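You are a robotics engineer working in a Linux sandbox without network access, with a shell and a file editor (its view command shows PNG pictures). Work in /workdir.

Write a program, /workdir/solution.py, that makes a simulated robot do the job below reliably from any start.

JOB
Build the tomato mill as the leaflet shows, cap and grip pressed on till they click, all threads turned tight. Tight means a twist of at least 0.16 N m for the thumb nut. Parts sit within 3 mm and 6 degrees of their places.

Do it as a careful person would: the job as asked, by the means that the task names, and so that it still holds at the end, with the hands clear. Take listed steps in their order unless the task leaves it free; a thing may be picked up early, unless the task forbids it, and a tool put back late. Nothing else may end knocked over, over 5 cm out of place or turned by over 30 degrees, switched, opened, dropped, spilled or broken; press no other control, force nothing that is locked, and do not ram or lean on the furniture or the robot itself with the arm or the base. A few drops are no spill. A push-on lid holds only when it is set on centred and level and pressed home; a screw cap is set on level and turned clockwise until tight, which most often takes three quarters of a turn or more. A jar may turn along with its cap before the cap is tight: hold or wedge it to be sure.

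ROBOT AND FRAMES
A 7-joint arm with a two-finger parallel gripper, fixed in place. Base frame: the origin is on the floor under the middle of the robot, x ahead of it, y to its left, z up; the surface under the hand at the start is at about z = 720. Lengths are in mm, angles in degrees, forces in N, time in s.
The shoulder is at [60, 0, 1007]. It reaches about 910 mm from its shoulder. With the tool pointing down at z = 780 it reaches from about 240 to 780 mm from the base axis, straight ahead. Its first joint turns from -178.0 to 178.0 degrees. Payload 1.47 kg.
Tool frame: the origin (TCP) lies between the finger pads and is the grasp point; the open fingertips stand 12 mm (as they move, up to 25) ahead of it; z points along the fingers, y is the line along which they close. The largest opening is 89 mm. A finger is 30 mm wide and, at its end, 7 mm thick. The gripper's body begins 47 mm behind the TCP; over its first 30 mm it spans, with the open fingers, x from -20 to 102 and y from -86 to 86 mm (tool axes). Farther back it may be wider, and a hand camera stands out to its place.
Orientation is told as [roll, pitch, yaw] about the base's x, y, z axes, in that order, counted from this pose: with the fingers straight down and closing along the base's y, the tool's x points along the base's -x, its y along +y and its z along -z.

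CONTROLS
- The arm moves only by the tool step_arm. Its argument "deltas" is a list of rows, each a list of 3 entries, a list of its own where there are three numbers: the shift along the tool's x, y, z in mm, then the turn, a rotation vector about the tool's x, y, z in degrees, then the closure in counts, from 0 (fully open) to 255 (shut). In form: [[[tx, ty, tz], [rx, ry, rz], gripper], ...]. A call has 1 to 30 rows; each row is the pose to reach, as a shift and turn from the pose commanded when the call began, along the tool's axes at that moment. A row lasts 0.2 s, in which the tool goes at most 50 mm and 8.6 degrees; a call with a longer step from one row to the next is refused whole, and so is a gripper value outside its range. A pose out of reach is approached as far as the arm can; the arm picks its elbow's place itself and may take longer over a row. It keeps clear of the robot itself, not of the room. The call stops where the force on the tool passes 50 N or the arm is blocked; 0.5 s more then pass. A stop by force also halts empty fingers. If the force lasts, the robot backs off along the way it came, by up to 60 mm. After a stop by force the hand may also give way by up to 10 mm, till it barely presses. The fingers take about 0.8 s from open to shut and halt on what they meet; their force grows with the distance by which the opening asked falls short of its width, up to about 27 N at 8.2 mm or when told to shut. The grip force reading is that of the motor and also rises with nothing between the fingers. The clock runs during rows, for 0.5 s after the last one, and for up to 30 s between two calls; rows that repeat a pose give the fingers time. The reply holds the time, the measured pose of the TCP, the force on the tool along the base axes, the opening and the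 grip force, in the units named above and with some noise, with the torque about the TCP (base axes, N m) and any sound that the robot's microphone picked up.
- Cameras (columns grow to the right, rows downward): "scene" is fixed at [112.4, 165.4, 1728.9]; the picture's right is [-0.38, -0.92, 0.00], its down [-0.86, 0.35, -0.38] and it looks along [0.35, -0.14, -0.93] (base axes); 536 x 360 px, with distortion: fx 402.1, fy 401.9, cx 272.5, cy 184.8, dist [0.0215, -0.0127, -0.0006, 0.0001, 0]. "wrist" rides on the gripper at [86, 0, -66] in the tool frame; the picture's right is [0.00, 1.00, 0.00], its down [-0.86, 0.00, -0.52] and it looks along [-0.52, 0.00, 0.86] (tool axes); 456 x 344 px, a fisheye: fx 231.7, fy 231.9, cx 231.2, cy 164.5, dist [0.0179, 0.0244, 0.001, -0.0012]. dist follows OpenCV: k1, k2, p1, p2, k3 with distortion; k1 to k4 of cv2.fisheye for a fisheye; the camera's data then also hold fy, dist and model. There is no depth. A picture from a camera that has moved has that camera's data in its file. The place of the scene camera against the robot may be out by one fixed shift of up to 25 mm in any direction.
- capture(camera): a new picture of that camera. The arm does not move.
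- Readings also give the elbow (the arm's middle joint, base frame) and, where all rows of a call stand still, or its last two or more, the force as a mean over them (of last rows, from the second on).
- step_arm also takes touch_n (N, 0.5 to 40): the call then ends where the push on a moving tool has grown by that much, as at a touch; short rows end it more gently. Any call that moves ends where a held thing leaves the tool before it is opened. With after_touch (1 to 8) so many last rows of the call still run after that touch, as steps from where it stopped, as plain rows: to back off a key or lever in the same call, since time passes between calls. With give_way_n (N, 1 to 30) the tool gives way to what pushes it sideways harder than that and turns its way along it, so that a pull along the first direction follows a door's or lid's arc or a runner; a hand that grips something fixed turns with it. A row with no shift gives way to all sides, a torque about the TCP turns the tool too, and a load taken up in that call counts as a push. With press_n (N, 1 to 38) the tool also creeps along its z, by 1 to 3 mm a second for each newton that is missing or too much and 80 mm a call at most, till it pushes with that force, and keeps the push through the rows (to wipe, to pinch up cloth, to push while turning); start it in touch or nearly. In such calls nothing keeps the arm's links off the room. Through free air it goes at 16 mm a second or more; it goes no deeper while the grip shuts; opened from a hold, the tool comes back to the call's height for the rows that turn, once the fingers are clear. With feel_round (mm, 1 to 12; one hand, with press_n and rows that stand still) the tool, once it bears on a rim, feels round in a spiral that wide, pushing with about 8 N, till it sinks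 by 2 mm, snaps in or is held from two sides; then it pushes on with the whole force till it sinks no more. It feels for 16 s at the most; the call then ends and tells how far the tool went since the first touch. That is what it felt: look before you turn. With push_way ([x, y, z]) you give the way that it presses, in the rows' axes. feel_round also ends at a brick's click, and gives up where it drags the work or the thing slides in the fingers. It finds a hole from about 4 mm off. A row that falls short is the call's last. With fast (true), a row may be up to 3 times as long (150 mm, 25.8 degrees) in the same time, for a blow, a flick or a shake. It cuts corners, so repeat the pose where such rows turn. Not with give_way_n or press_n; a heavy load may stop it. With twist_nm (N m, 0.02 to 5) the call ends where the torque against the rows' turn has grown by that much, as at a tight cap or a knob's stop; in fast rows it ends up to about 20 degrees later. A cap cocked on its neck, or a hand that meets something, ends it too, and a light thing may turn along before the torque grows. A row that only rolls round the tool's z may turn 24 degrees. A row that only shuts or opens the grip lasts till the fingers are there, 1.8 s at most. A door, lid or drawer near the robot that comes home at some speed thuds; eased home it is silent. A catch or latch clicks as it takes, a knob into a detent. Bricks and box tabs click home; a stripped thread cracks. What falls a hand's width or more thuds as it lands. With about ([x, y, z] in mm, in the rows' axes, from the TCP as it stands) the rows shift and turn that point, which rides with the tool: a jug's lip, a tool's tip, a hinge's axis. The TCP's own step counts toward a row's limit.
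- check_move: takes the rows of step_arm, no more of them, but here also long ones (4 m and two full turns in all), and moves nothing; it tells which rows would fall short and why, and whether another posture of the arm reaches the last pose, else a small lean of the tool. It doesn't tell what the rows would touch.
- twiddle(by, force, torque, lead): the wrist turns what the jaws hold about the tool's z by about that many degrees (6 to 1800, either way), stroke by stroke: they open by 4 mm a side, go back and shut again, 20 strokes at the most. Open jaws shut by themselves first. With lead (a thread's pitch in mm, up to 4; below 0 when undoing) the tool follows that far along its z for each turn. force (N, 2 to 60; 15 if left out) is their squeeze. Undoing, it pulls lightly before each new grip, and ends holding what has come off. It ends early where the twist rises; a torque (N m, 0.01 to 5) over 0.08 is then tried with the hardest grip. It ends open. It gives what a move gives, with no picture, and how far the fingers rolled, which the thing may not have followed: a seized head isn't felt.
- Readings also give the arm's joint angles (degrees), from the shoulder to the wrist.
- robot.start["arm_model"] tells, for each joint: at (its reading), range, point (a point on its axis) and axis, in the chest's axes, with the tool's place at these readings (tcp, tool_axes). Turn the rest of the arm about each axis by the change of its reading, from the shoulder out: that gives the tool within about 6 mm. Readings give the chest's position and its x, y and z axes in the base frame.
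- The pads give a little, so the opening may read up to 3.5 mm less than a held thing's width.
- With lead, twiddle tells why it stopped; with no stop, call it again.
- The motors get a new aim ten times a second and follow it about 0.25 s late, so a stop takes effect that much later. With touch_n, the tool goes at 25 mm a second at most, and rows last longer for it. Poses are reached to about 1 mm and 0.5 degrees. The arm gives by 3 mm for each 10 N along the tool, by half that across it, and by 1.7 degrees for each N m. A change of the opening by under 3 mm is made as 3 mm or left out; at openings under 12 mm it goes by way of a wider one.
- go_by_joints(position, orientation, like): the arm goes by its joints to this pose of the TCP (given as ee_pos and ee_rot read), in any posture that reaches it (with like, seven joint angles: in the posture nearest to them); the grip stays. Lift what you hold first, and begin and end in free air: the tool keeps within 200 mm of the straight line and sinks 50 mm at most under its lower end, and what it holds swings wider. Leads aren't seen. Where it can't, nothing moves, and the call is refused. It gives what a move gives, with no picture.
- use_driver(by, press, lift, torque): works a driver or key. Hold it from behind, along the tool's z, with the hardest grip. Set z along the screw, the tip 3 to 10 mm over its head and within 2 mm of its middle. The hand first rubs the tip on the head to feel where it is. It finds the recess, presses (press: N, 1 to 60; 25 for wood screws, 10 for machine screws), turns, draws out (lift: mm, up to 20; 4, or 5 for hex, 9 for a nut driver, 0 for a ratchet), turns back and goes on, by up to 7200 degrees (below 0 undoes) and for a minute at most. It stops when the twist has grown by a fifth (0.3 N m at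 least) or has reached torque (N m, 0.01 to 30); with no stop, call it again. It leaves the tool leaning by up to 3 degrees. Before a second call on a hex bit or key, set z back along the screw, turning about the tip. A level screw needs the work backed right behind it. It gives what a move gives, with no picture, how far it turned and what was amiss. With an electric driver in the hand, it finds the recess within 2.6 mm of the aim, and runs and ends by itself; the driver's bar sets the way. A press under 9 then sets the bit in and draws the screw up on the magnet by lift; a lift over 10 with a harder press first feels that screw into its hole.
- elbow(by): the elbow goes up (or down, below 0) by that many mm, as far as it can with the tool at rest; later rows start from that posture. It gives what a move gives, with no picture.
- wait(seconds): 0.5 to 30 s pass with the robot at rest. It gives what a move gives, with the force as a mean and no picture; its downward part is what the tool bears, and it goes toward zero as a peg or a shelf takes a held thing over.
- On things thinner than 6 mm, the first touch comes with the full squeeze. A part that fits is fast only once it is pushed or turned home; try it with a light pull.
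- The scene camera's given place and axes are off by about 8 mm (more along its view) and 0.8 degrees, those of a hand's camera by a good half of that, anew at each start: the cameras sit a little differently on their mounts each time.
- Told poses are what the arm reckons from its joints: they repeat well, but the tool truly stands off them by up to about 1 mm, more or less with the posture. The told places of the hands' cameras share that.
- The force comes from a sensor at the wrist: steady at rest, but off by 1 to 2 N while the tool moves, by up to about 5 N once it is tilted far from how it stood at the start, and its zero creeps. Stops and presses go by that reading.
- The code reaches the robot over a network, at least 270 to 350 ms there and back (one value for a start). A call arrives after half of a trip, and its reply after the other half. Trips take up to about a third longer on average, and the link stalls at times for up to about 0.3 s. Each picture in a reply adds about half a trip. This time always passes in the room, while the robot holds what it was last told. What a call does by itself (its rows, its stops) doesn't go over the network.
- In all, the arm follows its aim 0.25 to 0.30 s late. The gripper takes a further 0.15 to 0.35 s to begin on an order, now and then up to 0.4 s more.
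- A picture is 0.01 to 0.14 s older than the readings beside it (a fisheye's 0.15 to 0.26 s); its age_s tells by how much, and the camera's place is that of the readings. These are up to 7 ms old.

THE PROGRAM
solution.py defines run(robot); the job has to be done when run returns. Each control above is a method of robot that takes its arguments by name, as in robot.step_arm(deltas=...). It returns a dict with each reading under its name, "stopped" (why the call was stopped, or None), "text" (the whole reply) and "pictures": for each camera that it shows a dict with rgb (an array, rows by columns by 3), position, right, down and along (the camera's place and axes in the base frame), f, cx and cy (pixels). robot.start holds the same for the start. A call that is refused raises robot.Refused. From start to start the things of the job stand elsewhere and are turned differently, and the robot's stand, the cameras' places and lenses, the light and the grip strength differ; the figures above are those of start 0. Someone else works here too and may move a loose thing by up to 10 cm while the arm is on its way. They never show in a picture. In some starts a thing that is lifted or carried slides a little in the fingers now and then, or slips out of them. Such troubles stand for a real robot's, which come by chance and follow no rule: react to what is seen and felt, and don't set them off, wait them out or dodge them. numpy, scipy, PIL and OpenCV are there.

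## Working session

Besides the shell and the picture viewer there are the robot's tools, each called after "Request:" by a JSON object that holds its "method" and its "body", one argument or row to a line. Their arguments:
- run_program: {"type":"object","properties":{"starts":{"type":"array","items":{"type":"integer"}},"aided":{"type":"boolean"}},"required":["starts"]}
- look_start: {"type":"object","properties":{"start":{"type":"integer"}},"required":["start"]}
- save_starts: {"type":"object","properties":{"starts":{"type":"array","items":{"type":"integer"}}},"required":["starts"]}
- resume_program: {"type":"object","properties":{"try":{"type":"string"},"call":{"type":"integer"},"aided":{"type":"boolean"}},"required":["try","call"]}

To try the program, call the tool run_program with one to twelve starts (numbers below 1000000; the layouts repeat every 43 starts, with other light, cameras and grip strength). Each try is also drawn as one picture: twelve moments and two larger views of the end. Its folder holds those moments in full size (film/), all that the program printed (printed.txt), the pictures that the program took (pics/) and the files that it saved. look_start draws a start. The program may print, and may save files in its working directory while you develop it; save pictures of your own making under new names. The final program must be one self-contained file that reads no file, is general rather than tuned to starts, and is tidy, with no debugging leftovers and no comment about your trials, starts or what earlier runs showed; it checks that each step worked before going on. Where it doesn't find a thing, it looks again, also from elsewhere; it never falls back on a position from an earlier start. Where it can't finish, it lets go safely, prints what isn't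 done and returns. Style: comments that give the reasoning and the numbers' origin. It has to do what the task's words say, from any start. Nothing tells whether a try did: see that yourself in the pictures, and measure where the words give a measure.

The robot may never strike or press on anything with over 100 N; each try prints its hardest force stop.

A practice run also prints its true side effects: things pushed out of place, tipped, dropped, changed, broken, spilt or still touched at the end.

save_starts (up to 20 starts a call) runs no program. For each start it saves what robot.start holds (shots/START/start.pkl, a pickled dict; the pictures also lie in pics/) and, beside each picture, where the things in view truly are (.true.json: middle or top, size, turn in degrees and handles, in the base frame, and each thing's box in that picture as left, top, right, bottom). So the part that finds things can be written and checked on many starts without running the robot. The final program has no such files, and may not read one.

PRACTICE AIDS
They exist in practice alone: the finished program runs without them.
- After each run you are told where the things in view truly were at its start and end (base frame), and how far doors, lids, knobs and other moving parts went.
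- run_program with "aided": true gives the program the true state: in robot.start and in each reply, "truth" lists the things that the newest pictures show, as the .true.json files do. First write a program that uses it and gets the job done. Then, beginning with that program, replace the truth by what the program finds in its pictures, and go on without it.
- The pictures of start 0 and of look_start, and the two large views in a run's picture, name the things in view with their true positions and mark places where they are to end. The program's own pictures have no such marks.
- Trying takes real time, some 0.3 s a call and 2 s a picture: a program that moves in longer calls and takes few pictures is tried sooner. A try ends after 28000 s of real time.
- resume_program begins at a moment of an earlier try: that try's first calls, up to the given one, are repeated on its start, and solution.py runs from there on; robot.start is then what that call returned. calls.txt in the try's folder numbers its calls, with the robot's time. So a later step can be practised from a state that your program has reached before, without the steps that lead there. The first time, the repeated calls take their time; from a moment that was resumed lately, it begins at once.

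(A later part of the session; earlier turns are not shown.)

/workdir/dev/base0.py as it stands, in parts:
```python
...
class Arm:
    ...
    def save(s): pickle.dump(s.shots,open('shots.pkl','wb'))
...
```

View /workdir/runs/038_start1023/film.png

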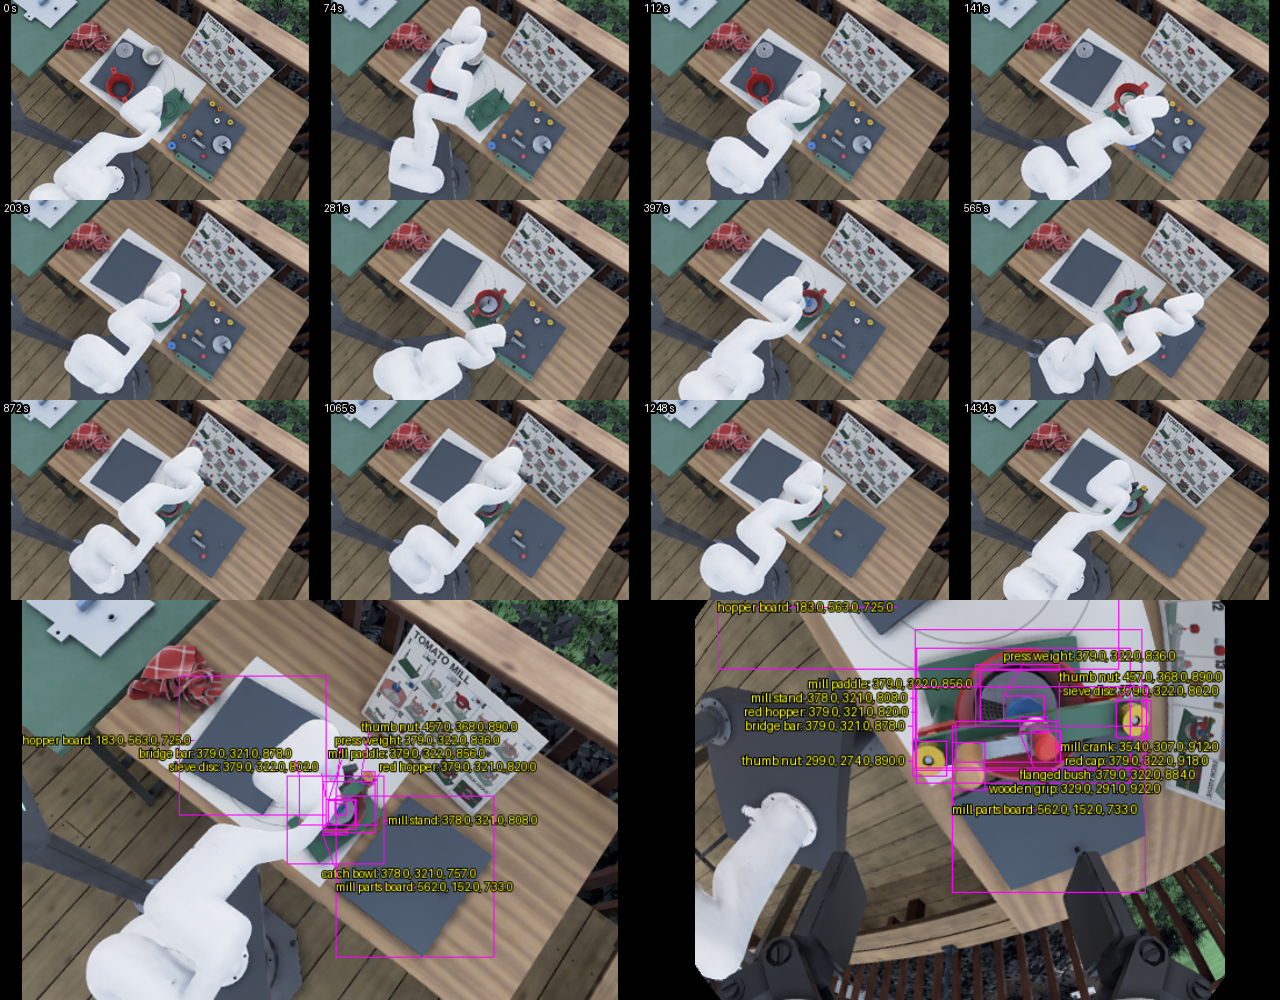

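```bash
cd /workdir; sed -n '466,484p' runs/038_start1013/calls.txt | cut -c1-260; echo; for d in runs/038_start*; do echo "$d calls=$(wc -l < $d/calls.txt) waits=$(grep -c ' wait' $d/calls.txt) last=$(tail -1 $d/calls.txt | cut -c1-80)"; done; echo; grep -n "\.wait(\|'wait'\|\"wait\"" solution.py; ls runs/038_start1013/pics | sed -n '1,400p' | tail -70 | tr '\n' ' '
```

```text
466 1382.8 s go_by_joints
467 1383.1 s capture
468 1387.5 s go_by_joints
469 1387.8 s capture
470 1397.0 s step_arm
471 1399.9 s go_by_joints
472 1400.2 s capture
473 1401.5 s step_arm
474 1404.9 s step_arm
475 1406.5 s step_arm
476 1408.4 s step_arm
477 1411.1 s step_arm
478 1412.4 s wait
479 1415.0 s go_by_joints
480 1417.5 s go_by_joints
481 1417.9 s capture
482 1420.6 s go_by_joints
483 1420.9 s capture
484 1422.9 s go_by_joints

runs/038_start1012 calls=539 waits=4 last=539 1618.9 s step_arm
runs/038_start1013 calls=676 waits=7 last=676 2092.5 s step_arm
runs/038_start1014 calls=512 waits=4 last=512 1491.0 s step_arm
runs/038_start1015 calls=540 waits=3 last=540 1600.9 s step_arm
runs/038_start1016 calls=511 waits=3 last=511 1494.4 s step_arm
runs/038_start1017 calls=479 waits=2 last=479 1448.0 s step_arm
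runs/038_start1018 calls=474 waits=2 last=474 1417.2 s step_arm
runs/038_start1019 calls=542 waits=6 last=542 1609.7 s step_arm
runs/038_start1020 calls=477 waits=2 last=477 1440.2 s step_arm
runs/038_start1021 calls=539 waits=4 last=539 1611.6 s step_arm
runs/038_start1022 calls=475 waits=2 last=475 1423.0 s step_arm
runs/038_start1023 calls=482 waits=3 last=482 1434.0 s step_arm

538:        self.read(self.robot.wait(seconds=seconds), self.aim)
1276:        arm.wait(0.5)
1879:        arm.wait(1)
646_wrist.json 646_wrist.png 649_wrist.json 649_wrist.png 651_wrist.json 651_wrist.png 656_wrist.json 656_wrist.png 658_wrist.json 658_wrist.png 660_wrist.json 660_wrist.png 662_wrist.json 662_wrist.png 664_wrist.json 664_wrist.png 667_wrist.json 667_wrist.png 669_wrist.json 669_wrist.png 673_wrist.json 673_wrist.png 675_wrist.json 675_wrist.png 677_wrist.json 677_wrist.png 679_wrist.json 679_wrist.png 681_wrist.json 681_wrist.png 686_wrist.json 686_wrist.png 688_wrist.json 688_wrist.png 690_wrist.json 690_wrist.png 692_wrist.json 692_wrist.png 694_wrist.json 694_wrist.png 696_wrist.json 696_wrist.png 700_wrist.json 700_wrist.png 702_wrist.json 702_wrist.png 704_wrist.json 704_wrist.png 706_wrist.json 706_wrist.png 711_wrist.json 711_wrist.png 716_wrist.json 716_wrist.png 718_wrist.json 718_wrist.png 721_wrist.json 721_wrist.png 723_wrist.json 723_wrist.png 725_wrist.json 725_wrist.png 727_wrist.json 727_wrist.png 729_wrist.json 729_wrist.png 733_wrist.json 733_wrist.png 736_wrist.json 736_wrist.png 
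```

```bash
cd /workdir; sed -n '1262,1285p;1868,1892p' solution.py; for d in runs/038_start*; do echo "$d: $(grep ' wait' $d/calls.txt | awk '{printf "%s(%ss) ", $1, $2}')"; done; ls runs/038_start1013/pics | grep png | awk -F_ '$1>=495 && $1<=530' | tr '\n' ' '
```

```text
            raise Trouble('the arm fell short')
        return True

    def go(self, goal):
        """Through free air to the goal; if need be by way of poses high over both ends."""
        if not self.cross(goal):
            for end in (self.arm.aim, goal):
                self.cross(self.raised(end, 1060)[0])
            if not self.cross(goal):
                raise Trouble('no clear way')

    def withdraw(self):
        """After trouble: back out of whatever the hand is in. A part that has slipped out is lost for now."""
        arm = self.arm
        arm.wait(0.5)
        if self.slipped():
            self.held = None
        for _ in range(8):
            if self.clear(arm.aim, arm.q, 7):
                break
            arm.line(arm.aim.shifted(Z * 20) if self.held else backed(arm.aim, 20), 2.5, touch_n=12)

    def look(self):
        picture = self.robot.capture(camera='wrist')['pictures']['wrist']
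                    options.append((ease - abs(angle) / 100, angle, crank.pose.inverse() @ tool))
        if not options:
            return False
        _, angle, hold = max(options, key=lambda option: option[0])
        if angle:
            self.swing(grip, angle)
        tool = crank.pose @ hold
        arm.jaws(64)
        self.go(backed(tool, STAND_OFF))
        self.check(arm.line(tool, 2.5, touch_n=4))
        arm.jaws(0)
        arm.wait(1)
        arm.jaws(64)
        self.check(arm.line(backed(tool, STAND_OFF), 5))
        self.rise(1020)
        return arm.hears(*CLICKS)

    def mend_cap(self):
        """Press the cap again if it was heard to pop off. If it has snapped back by itself, it does not click."""
        if 'pop' in self.arm.sounds:
            self.arm.hears(*CLICKS)
            self.press(self.built('cap'))
            self.arm.hears('pop')

    def fasten(self, thing):
runs/038_start1012: 309(895.2s) 442(1383.5s) 512(1559.9s) 538(1616.2s) 
runs/038_start1013: 149(347.5s) 478(1412.4s) 495(1467.0s) 576(1750.2s) 593(1802.7s) 674(2080.5s) 675(2081.8s) 
runs/038_start1014: 31(88.2s) 168(386.1s) 485(1435.4s) 511(1488.3s) 
runs/038_start1015: 89(210.9s) 513(1540.6s) 539(1598.2s) 
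runs/038_start1016: 409(1249.5s) 484(1438.4s) 510(1491.8s) 
runs/038_start1017: 452(1389.8s) 478(1445.3s) 
runs/038_start1018: 449(1363.2s) 473(1414.5s) 
runs/038_start1019: 111(266.6s) 161(395.0s) 294(717.1s) 297(721.2s) 517(1554.7s) 541(1607.0s) 
runs/038_start1020: 452(1386.4s) 476(1437.5s) 
runs/038_start1021: 424(1295.7s) 452(1401.8s) 513(1555.9s) 538(1608.9s) 
runs/038_start1022: 450(1369.1s) 474(1420.4s) 
runs/038_start1023: 340(1114.2s) 457(1380.1s) 481(1431.3s) 
500_wrist.png 502_wrist.png 516_wrist.png 518_wrist.png 520_wrist.png 522_wrist.png 525_wrist.png 
```

```bash
cd /workdir; python - <<'E'
from PIL import Image
import glob
d='runs/038_start1013/pics/'
ns=['500','502','516','518','520','522','525','546','548']
im=Image.new('RGB',(456*3,344*3))
for i,n in enumerate(ns):
    f=glob.glob(d+n+'_wrist.png')
    if f: im.paste(Image.open(f[0]).convert('RGB'),((i%3)*456,(i//3)*344))
im.save('v/a.png')
E
```

```text
(no output)
```

View /workdir/v/a.png

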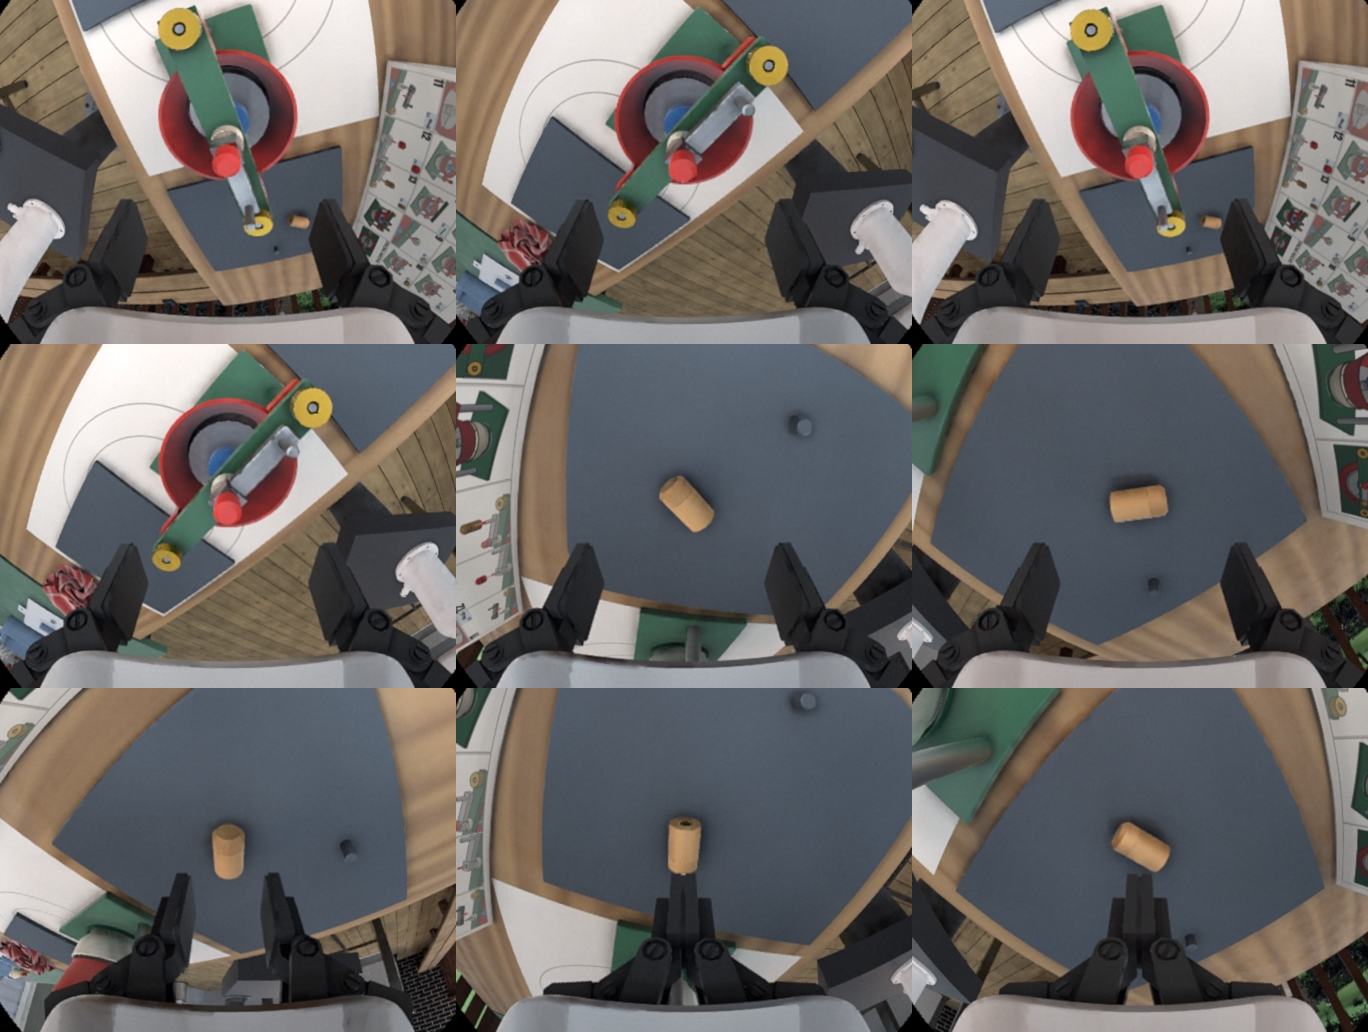

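```bash
cd /workdir; python - <<'E'
from PIL import Image, ImageDraw
import glob,os
d='runs/038_start1013/pics/'
fs=sorted(f for f in glob.glob(d+'*_wrist.png') if int(os.path.basename(f).split('_')[0])>=490)
print(len(fs),[os.path.basename(f)[:3] for f in fs])
W,H=228,172
cols=8
im=Image.new('RGB',(W*cols,H*((len(fs)+cols-1)//cols)))
for i,f in enumerate(fs):
    t=Image.open(f).convert('RGB').resize((W,H))
    ImageDraw.Draw(t).text((3,3),os.path.basename(f)[:3],fill=(255,255,0))
    im.paste(t,((i%cols)*W,(i//cols)*H))
im.save('v/a.png')
E
sed -n '484,520p' runs/038_start1013/calls.txt | tr '\n' ';'; echo; sed -n '566,600p' runs/038_start1013/calls.txt | tr '\n' ';'; echo; grep -n "def \|^class " solution.py | sed -n '95,200p'
```

```text
86 ['490', '500', '502', '516', '518', '520', '522', '525', '534', '536', '538', '541', '543', '546', '548', '553', '555', '557', '559', '561', '566', '568', '571', '573', '575', '577', '579', '583', '585', '589', '591', '593', '595', '600', '603', '605', '609', '611', '613', '615', '617', '623', '625', '627', '629', '631', '633', '637', '639', '641', '643', '646', '649', '651', '656', '658', '660', '662', '664', '667', '669', '673', '675', '677', '679', '681', '686', '688', '690', '692', '694', '696', '700', '702', '704', '706', '711', '716', '718', '721', '723', '725', '727', '729', '733', '736']
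484 1422.9 s go_by_joints;485 1423.2 s capture;486 1425.3 s go_by_joints;487 1425.7 s capture;488 1427.7 s go_by_joints;489 1428.0 s capture;490 1444.3 s go_by_joints;491 1446.9 s go_by_joints;492 1447.2 s capture;493 1451.6 s go_by_joints;494 1451.9 s capture;495 1467.0 s wait;496 1469.3 s step_arm;497 1471.7 s go_by_joints;498 1474.3 s go_by_joints;499 1474.7 s capture;500 1476.8 s go_by_joints;501 1477.1 s capture;502 1479.8 s go_by_joints;503 1480.2 s capture;504 1482.1 s go_by_joints;505 1482.4 s capture;506 1485.1 s go_by_joints;507 1485.4 s capture;508 1502.6 s go_by_joints;509 1504.5 s go_by_joints;510 1506.4 s go_by_joints;511 1506.7 s capture;512 1510.5 s go_by_joints;513 1510.8 s capture;514 1527.9 s go_by_joints;515 1529.8 s go_by_joints;516 1530.1 s capture;517 1532.2 s go_by_joints;518 1532.5 s capture;519 1535.2 s go_by_joints;520 1535.5 s capture;
566 1688.1 s go_by_joints;567 1688.5 s capture;568 1708.6 s go_by_joints;569 1708.9 s capture;570 1712.5 s go_by_joints;571 1712.8 s capture;572 1728.0 s go_by_joints;573 1728.3 s capture;574 1731.8 s go_by_joints;575 1732.2 s capture;576 1750.2 s wait;577 1752.4 s go_by_joints;578 1754.3 s go_by_joints;579 1754.7 s capture;580 1756.8 s go_by_joints;581 1757.2 s capture;582 1759.9 s go_by_joints;583 1760.2 s capture;584 1762.2 s go_by_joints;585 1762.5 s capture;586 1765.2 s go_by_joints;587 1765.5 s capture;588 1781.2 s go_by_joints;589 1783.7 s go_by_joints;590 1784.1 s capture;591 1788.5 s go_by_joints;592 1788.8 s capture;593 1802.7 s wait;594 1804.9 s step_arm;595 1806.6 s go_by_joints;596 1808.4 s go_by_joints;597 1808.8 s capture;598 1811.5 s go_by_joints;599 1811.8 s capture;600 1813.9 s go_by_joints;
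705:def fit(groups, views, others, spread=FREE, reaches=(8, 5, 3, 2, 1.5), axes=None, about=None, calibrate=False):
745:def edge_agreement(thing, views, others):
756:def agreement(thing, views, others):
767:def wrong_end(thing, views):
779:def footprint(thing, cell):
794:def yaws_for(kind, rest, step):
799:def sightings(kind, rests, views, others, centre, radius, yaws):
841:def rested(kind, R, place, floor):
847:def nearest(views, thing, count):
853:def postures(thing):
871:def float_height(thing, others):
881:def unsupported(thing, others):
891:def by_colour(thing, views, random):
913:def settle(thing, views, others, rounds, spread=FREE, turns=postures):
920:    def guess(parent, R, shift=0):
944:def identify(kind, views, others, centre, radius, yaws=None):
962:class Hold(NamedTuple):
970:def across(width, bottom, top, x=0.0, spin=0):
978:def wall(radius, z, slope, spins, width=5, half=10, flip=0):
997:def holds(kind):
1014:def alike(kind, pose):
1023:def roughly(thing):
1037:def room(tool, width, things, tips_only=False):
1055:def backed(tool, distance):
1059:class Plan(NamedTuple):
1070:class Planner:
1073:    def __init__(self, kinematics):
1078:    def trying(self, tool):
1084:    def ease(self, tools, things):
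1095:    def promising(self, tool, width, things, least):
1100:    def rate(self, tool, width, opening, rise, things, least):
1117:    def best(self, tool, width, opening, poses, rise, things, least):
1122:    def plan(self, choice, kind, starts, goals, rise, others):
1125:        def hopeful(k):
1144:    def viewpoints(self, camera, thing, distance, others, count):
1174:class Worker:
1177:    def __init__(self, robot):
1188:    def but(self, *things):
1191:    def loose(self, *kinds):
1194:    def slipped(self):
1198:    def check(self, went):
1202:    def clear(self, tool, q, margin):
1210:    def straight(self, a, b, q):
1218:    def raised(self, tool, height, posture=None):
1232:    def rise(self, height, **options):
1235:    def cross(self, goal):
1265:    def go(self, goal):
1273:    def withdraw(self):
1284:    def look(self):
1291:    def look_from(self, tools):
1300:    def look_at(self, thing, count=2):
1304:    def sweep(self, radius, height):
1316:    def survey(self):
1336:    def see_furniture(self, views):
1348:    def take_stock(self, views):
1358:    def disown(self, thing):
1362:    def disowned(self, thing):
1366:    def find(self, kind):
1382:    def make_out(self, thing, views, rounds=8):
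1392:    def locate(self, thing):
1407:    def rest(self, thing, views):
1423:    def resting(self, thing):
1438:class Handler(Worker):
1441:    def take(self, thing, views, plan):
1458:    def grasp(self, thing, pick, plan):
1477:    def check_grip(self):
1482:    def see_in_hand(self):
1494:        def tried(spread, drop=0, pitch=0):
1512:    def let_go(self):
1521:    def free_place(self, thing):
1523:        def cost(place):
1534:    def ways_to_put(self, thing, place):
1546:    def set_down(self, goal):
1559:    def best_goal(self, goals, opening, rise, least):
1564:    def put_aside(self):
1574:    def rearrange(self, thing, views):
1590:class Step(NamedTuple):
1622:class Builder(Handler):
1627:    def built(self, kind):
1630:    def goals(self, step):
1641:    def goal_near(self, step, pose):
1644:    def fit_holds(self, kind):
1653:    def fetch(self, step):
1673:    def see_mill(self, views):
1693:    def find_mill(self):
1709:    def see_guide(self, step, views):
1716:    def look_aslant(self, step, goal):
1731:    def aim(self, step, goal):
1750:    def lower(self, step, goal):
1768:    def tap(self, step, goal):
1785:    def insert(self, step, goal):
1795:    def screw(self):
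1803:    def tighten(self, nut):
1810:    def regrip(self, thing, choice, swing=0):
1820:    def press(self, thing):
1841:    def swing(self, grip, angle):
1854:    def pinch(self, grip):
1885:    def mend_cap(self):
1892:    def fasten(self, thing):
1900:    def inspect(self, step, thing):
1923:    def do(self, step):
1960:    def finish(self):
1978:    def leave(self):
1991:def run(robot):
```

View /workdir/v/a.png

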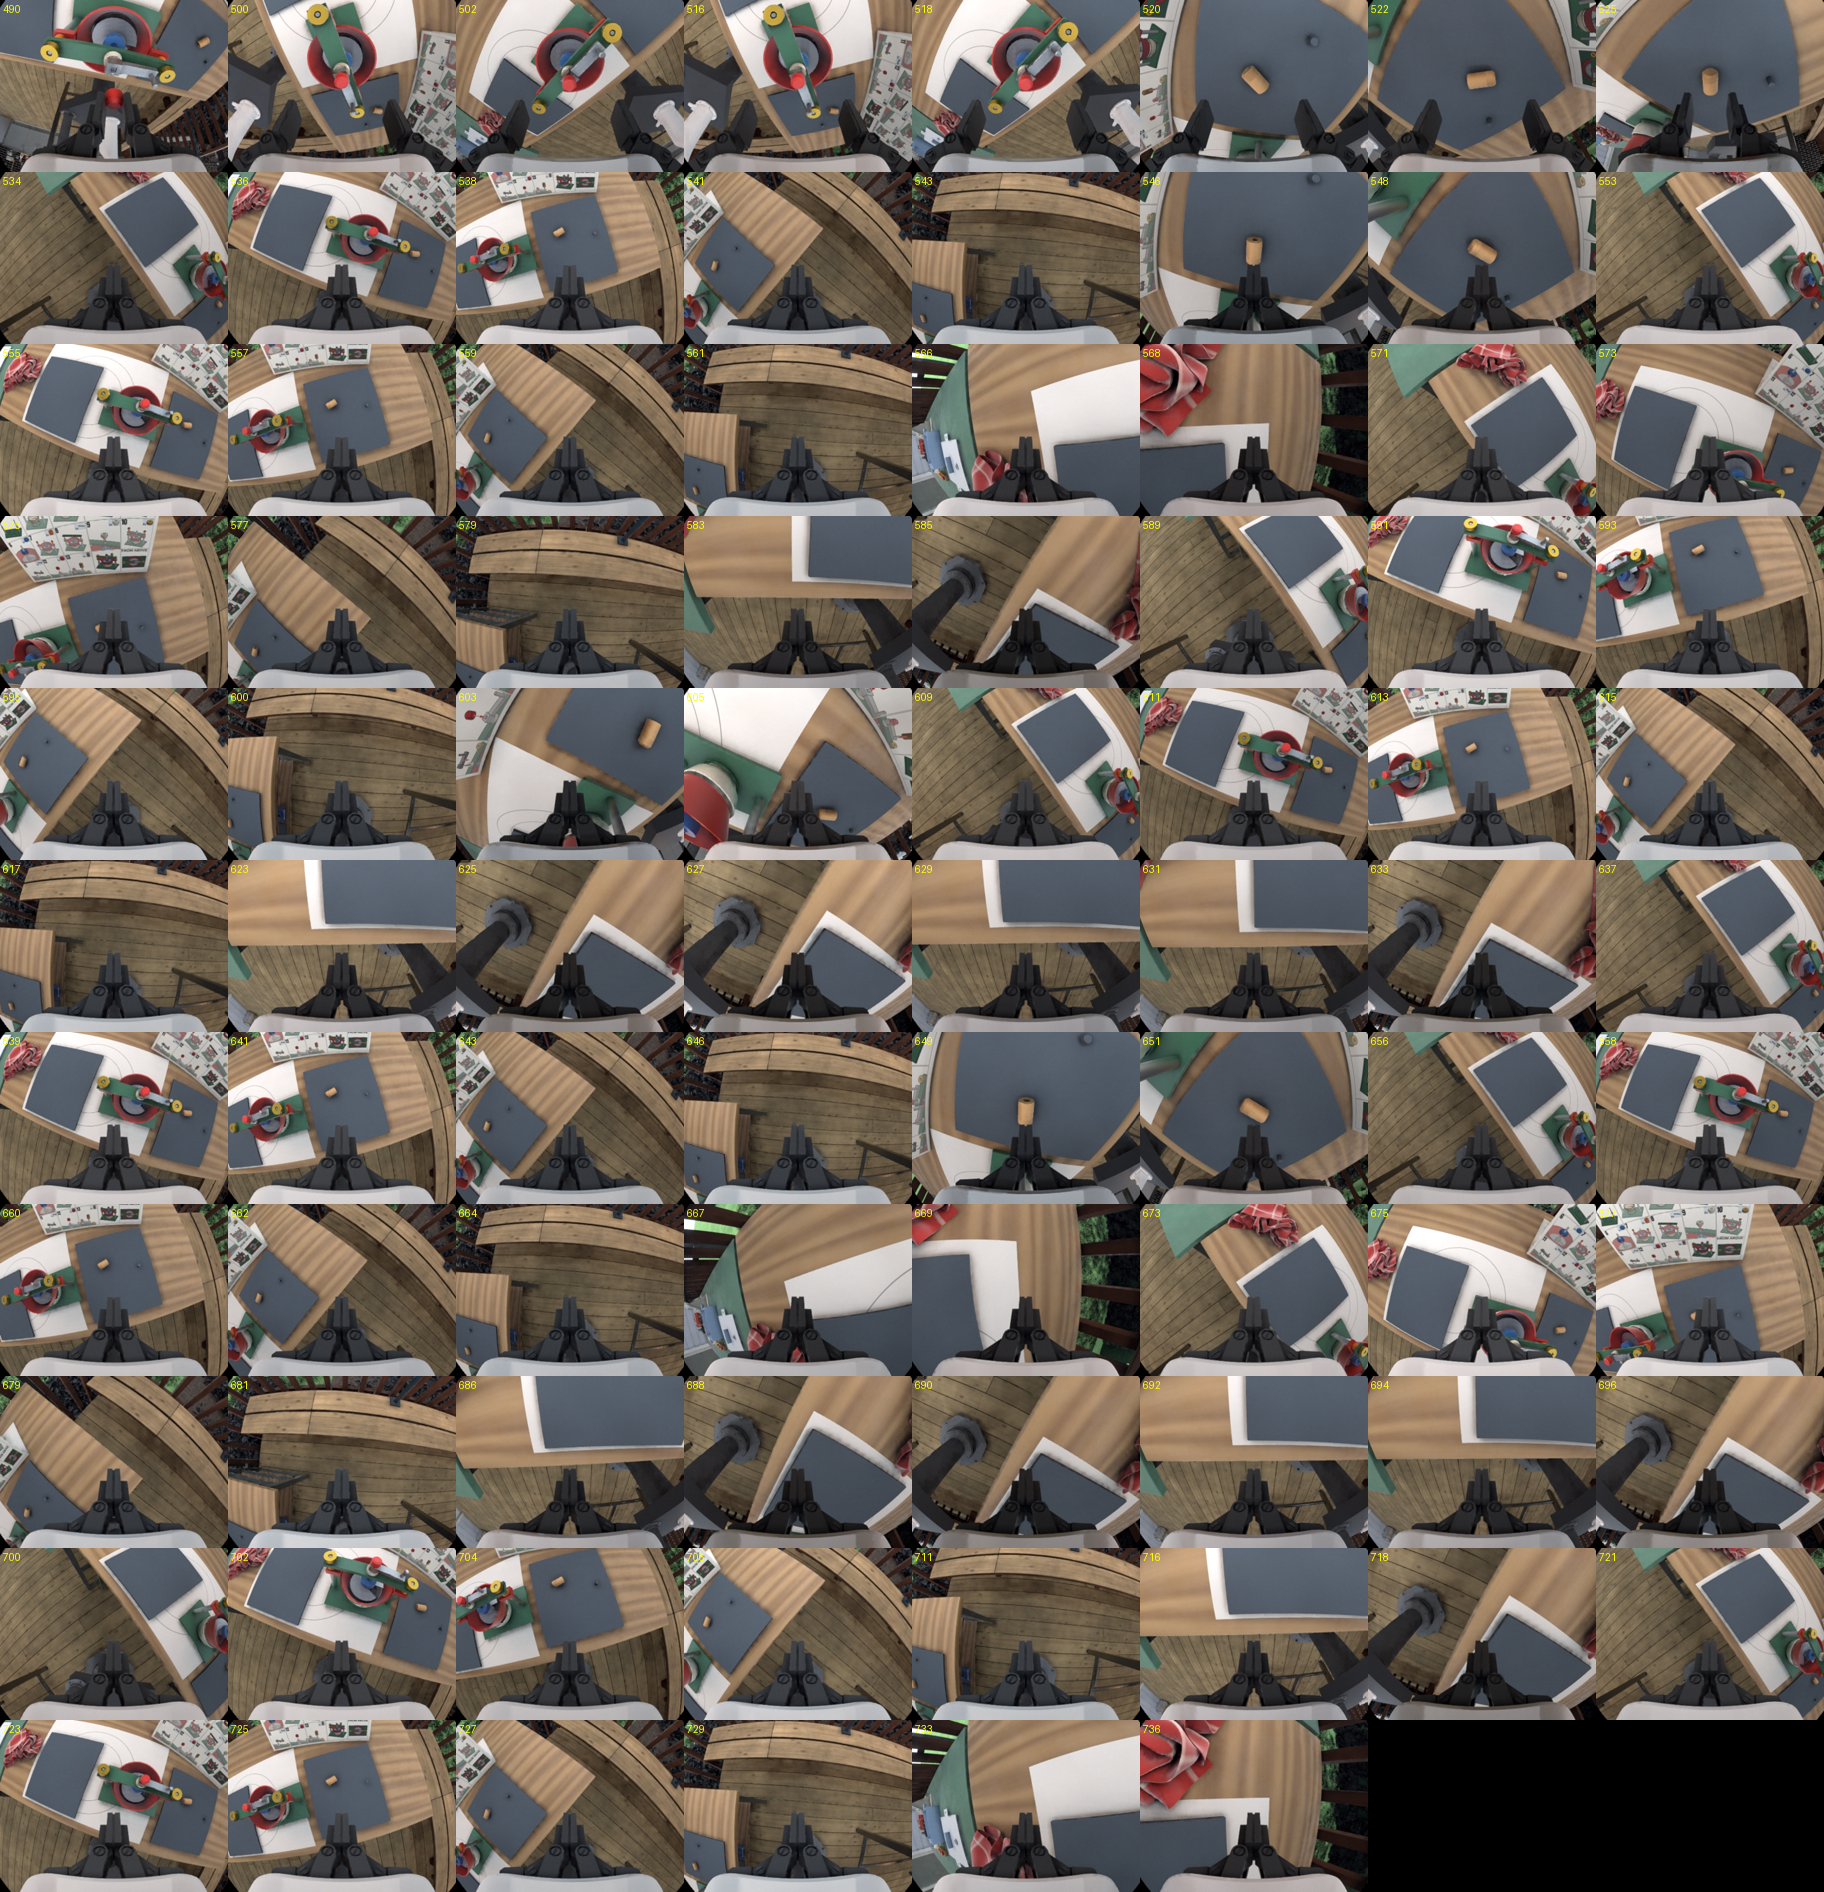

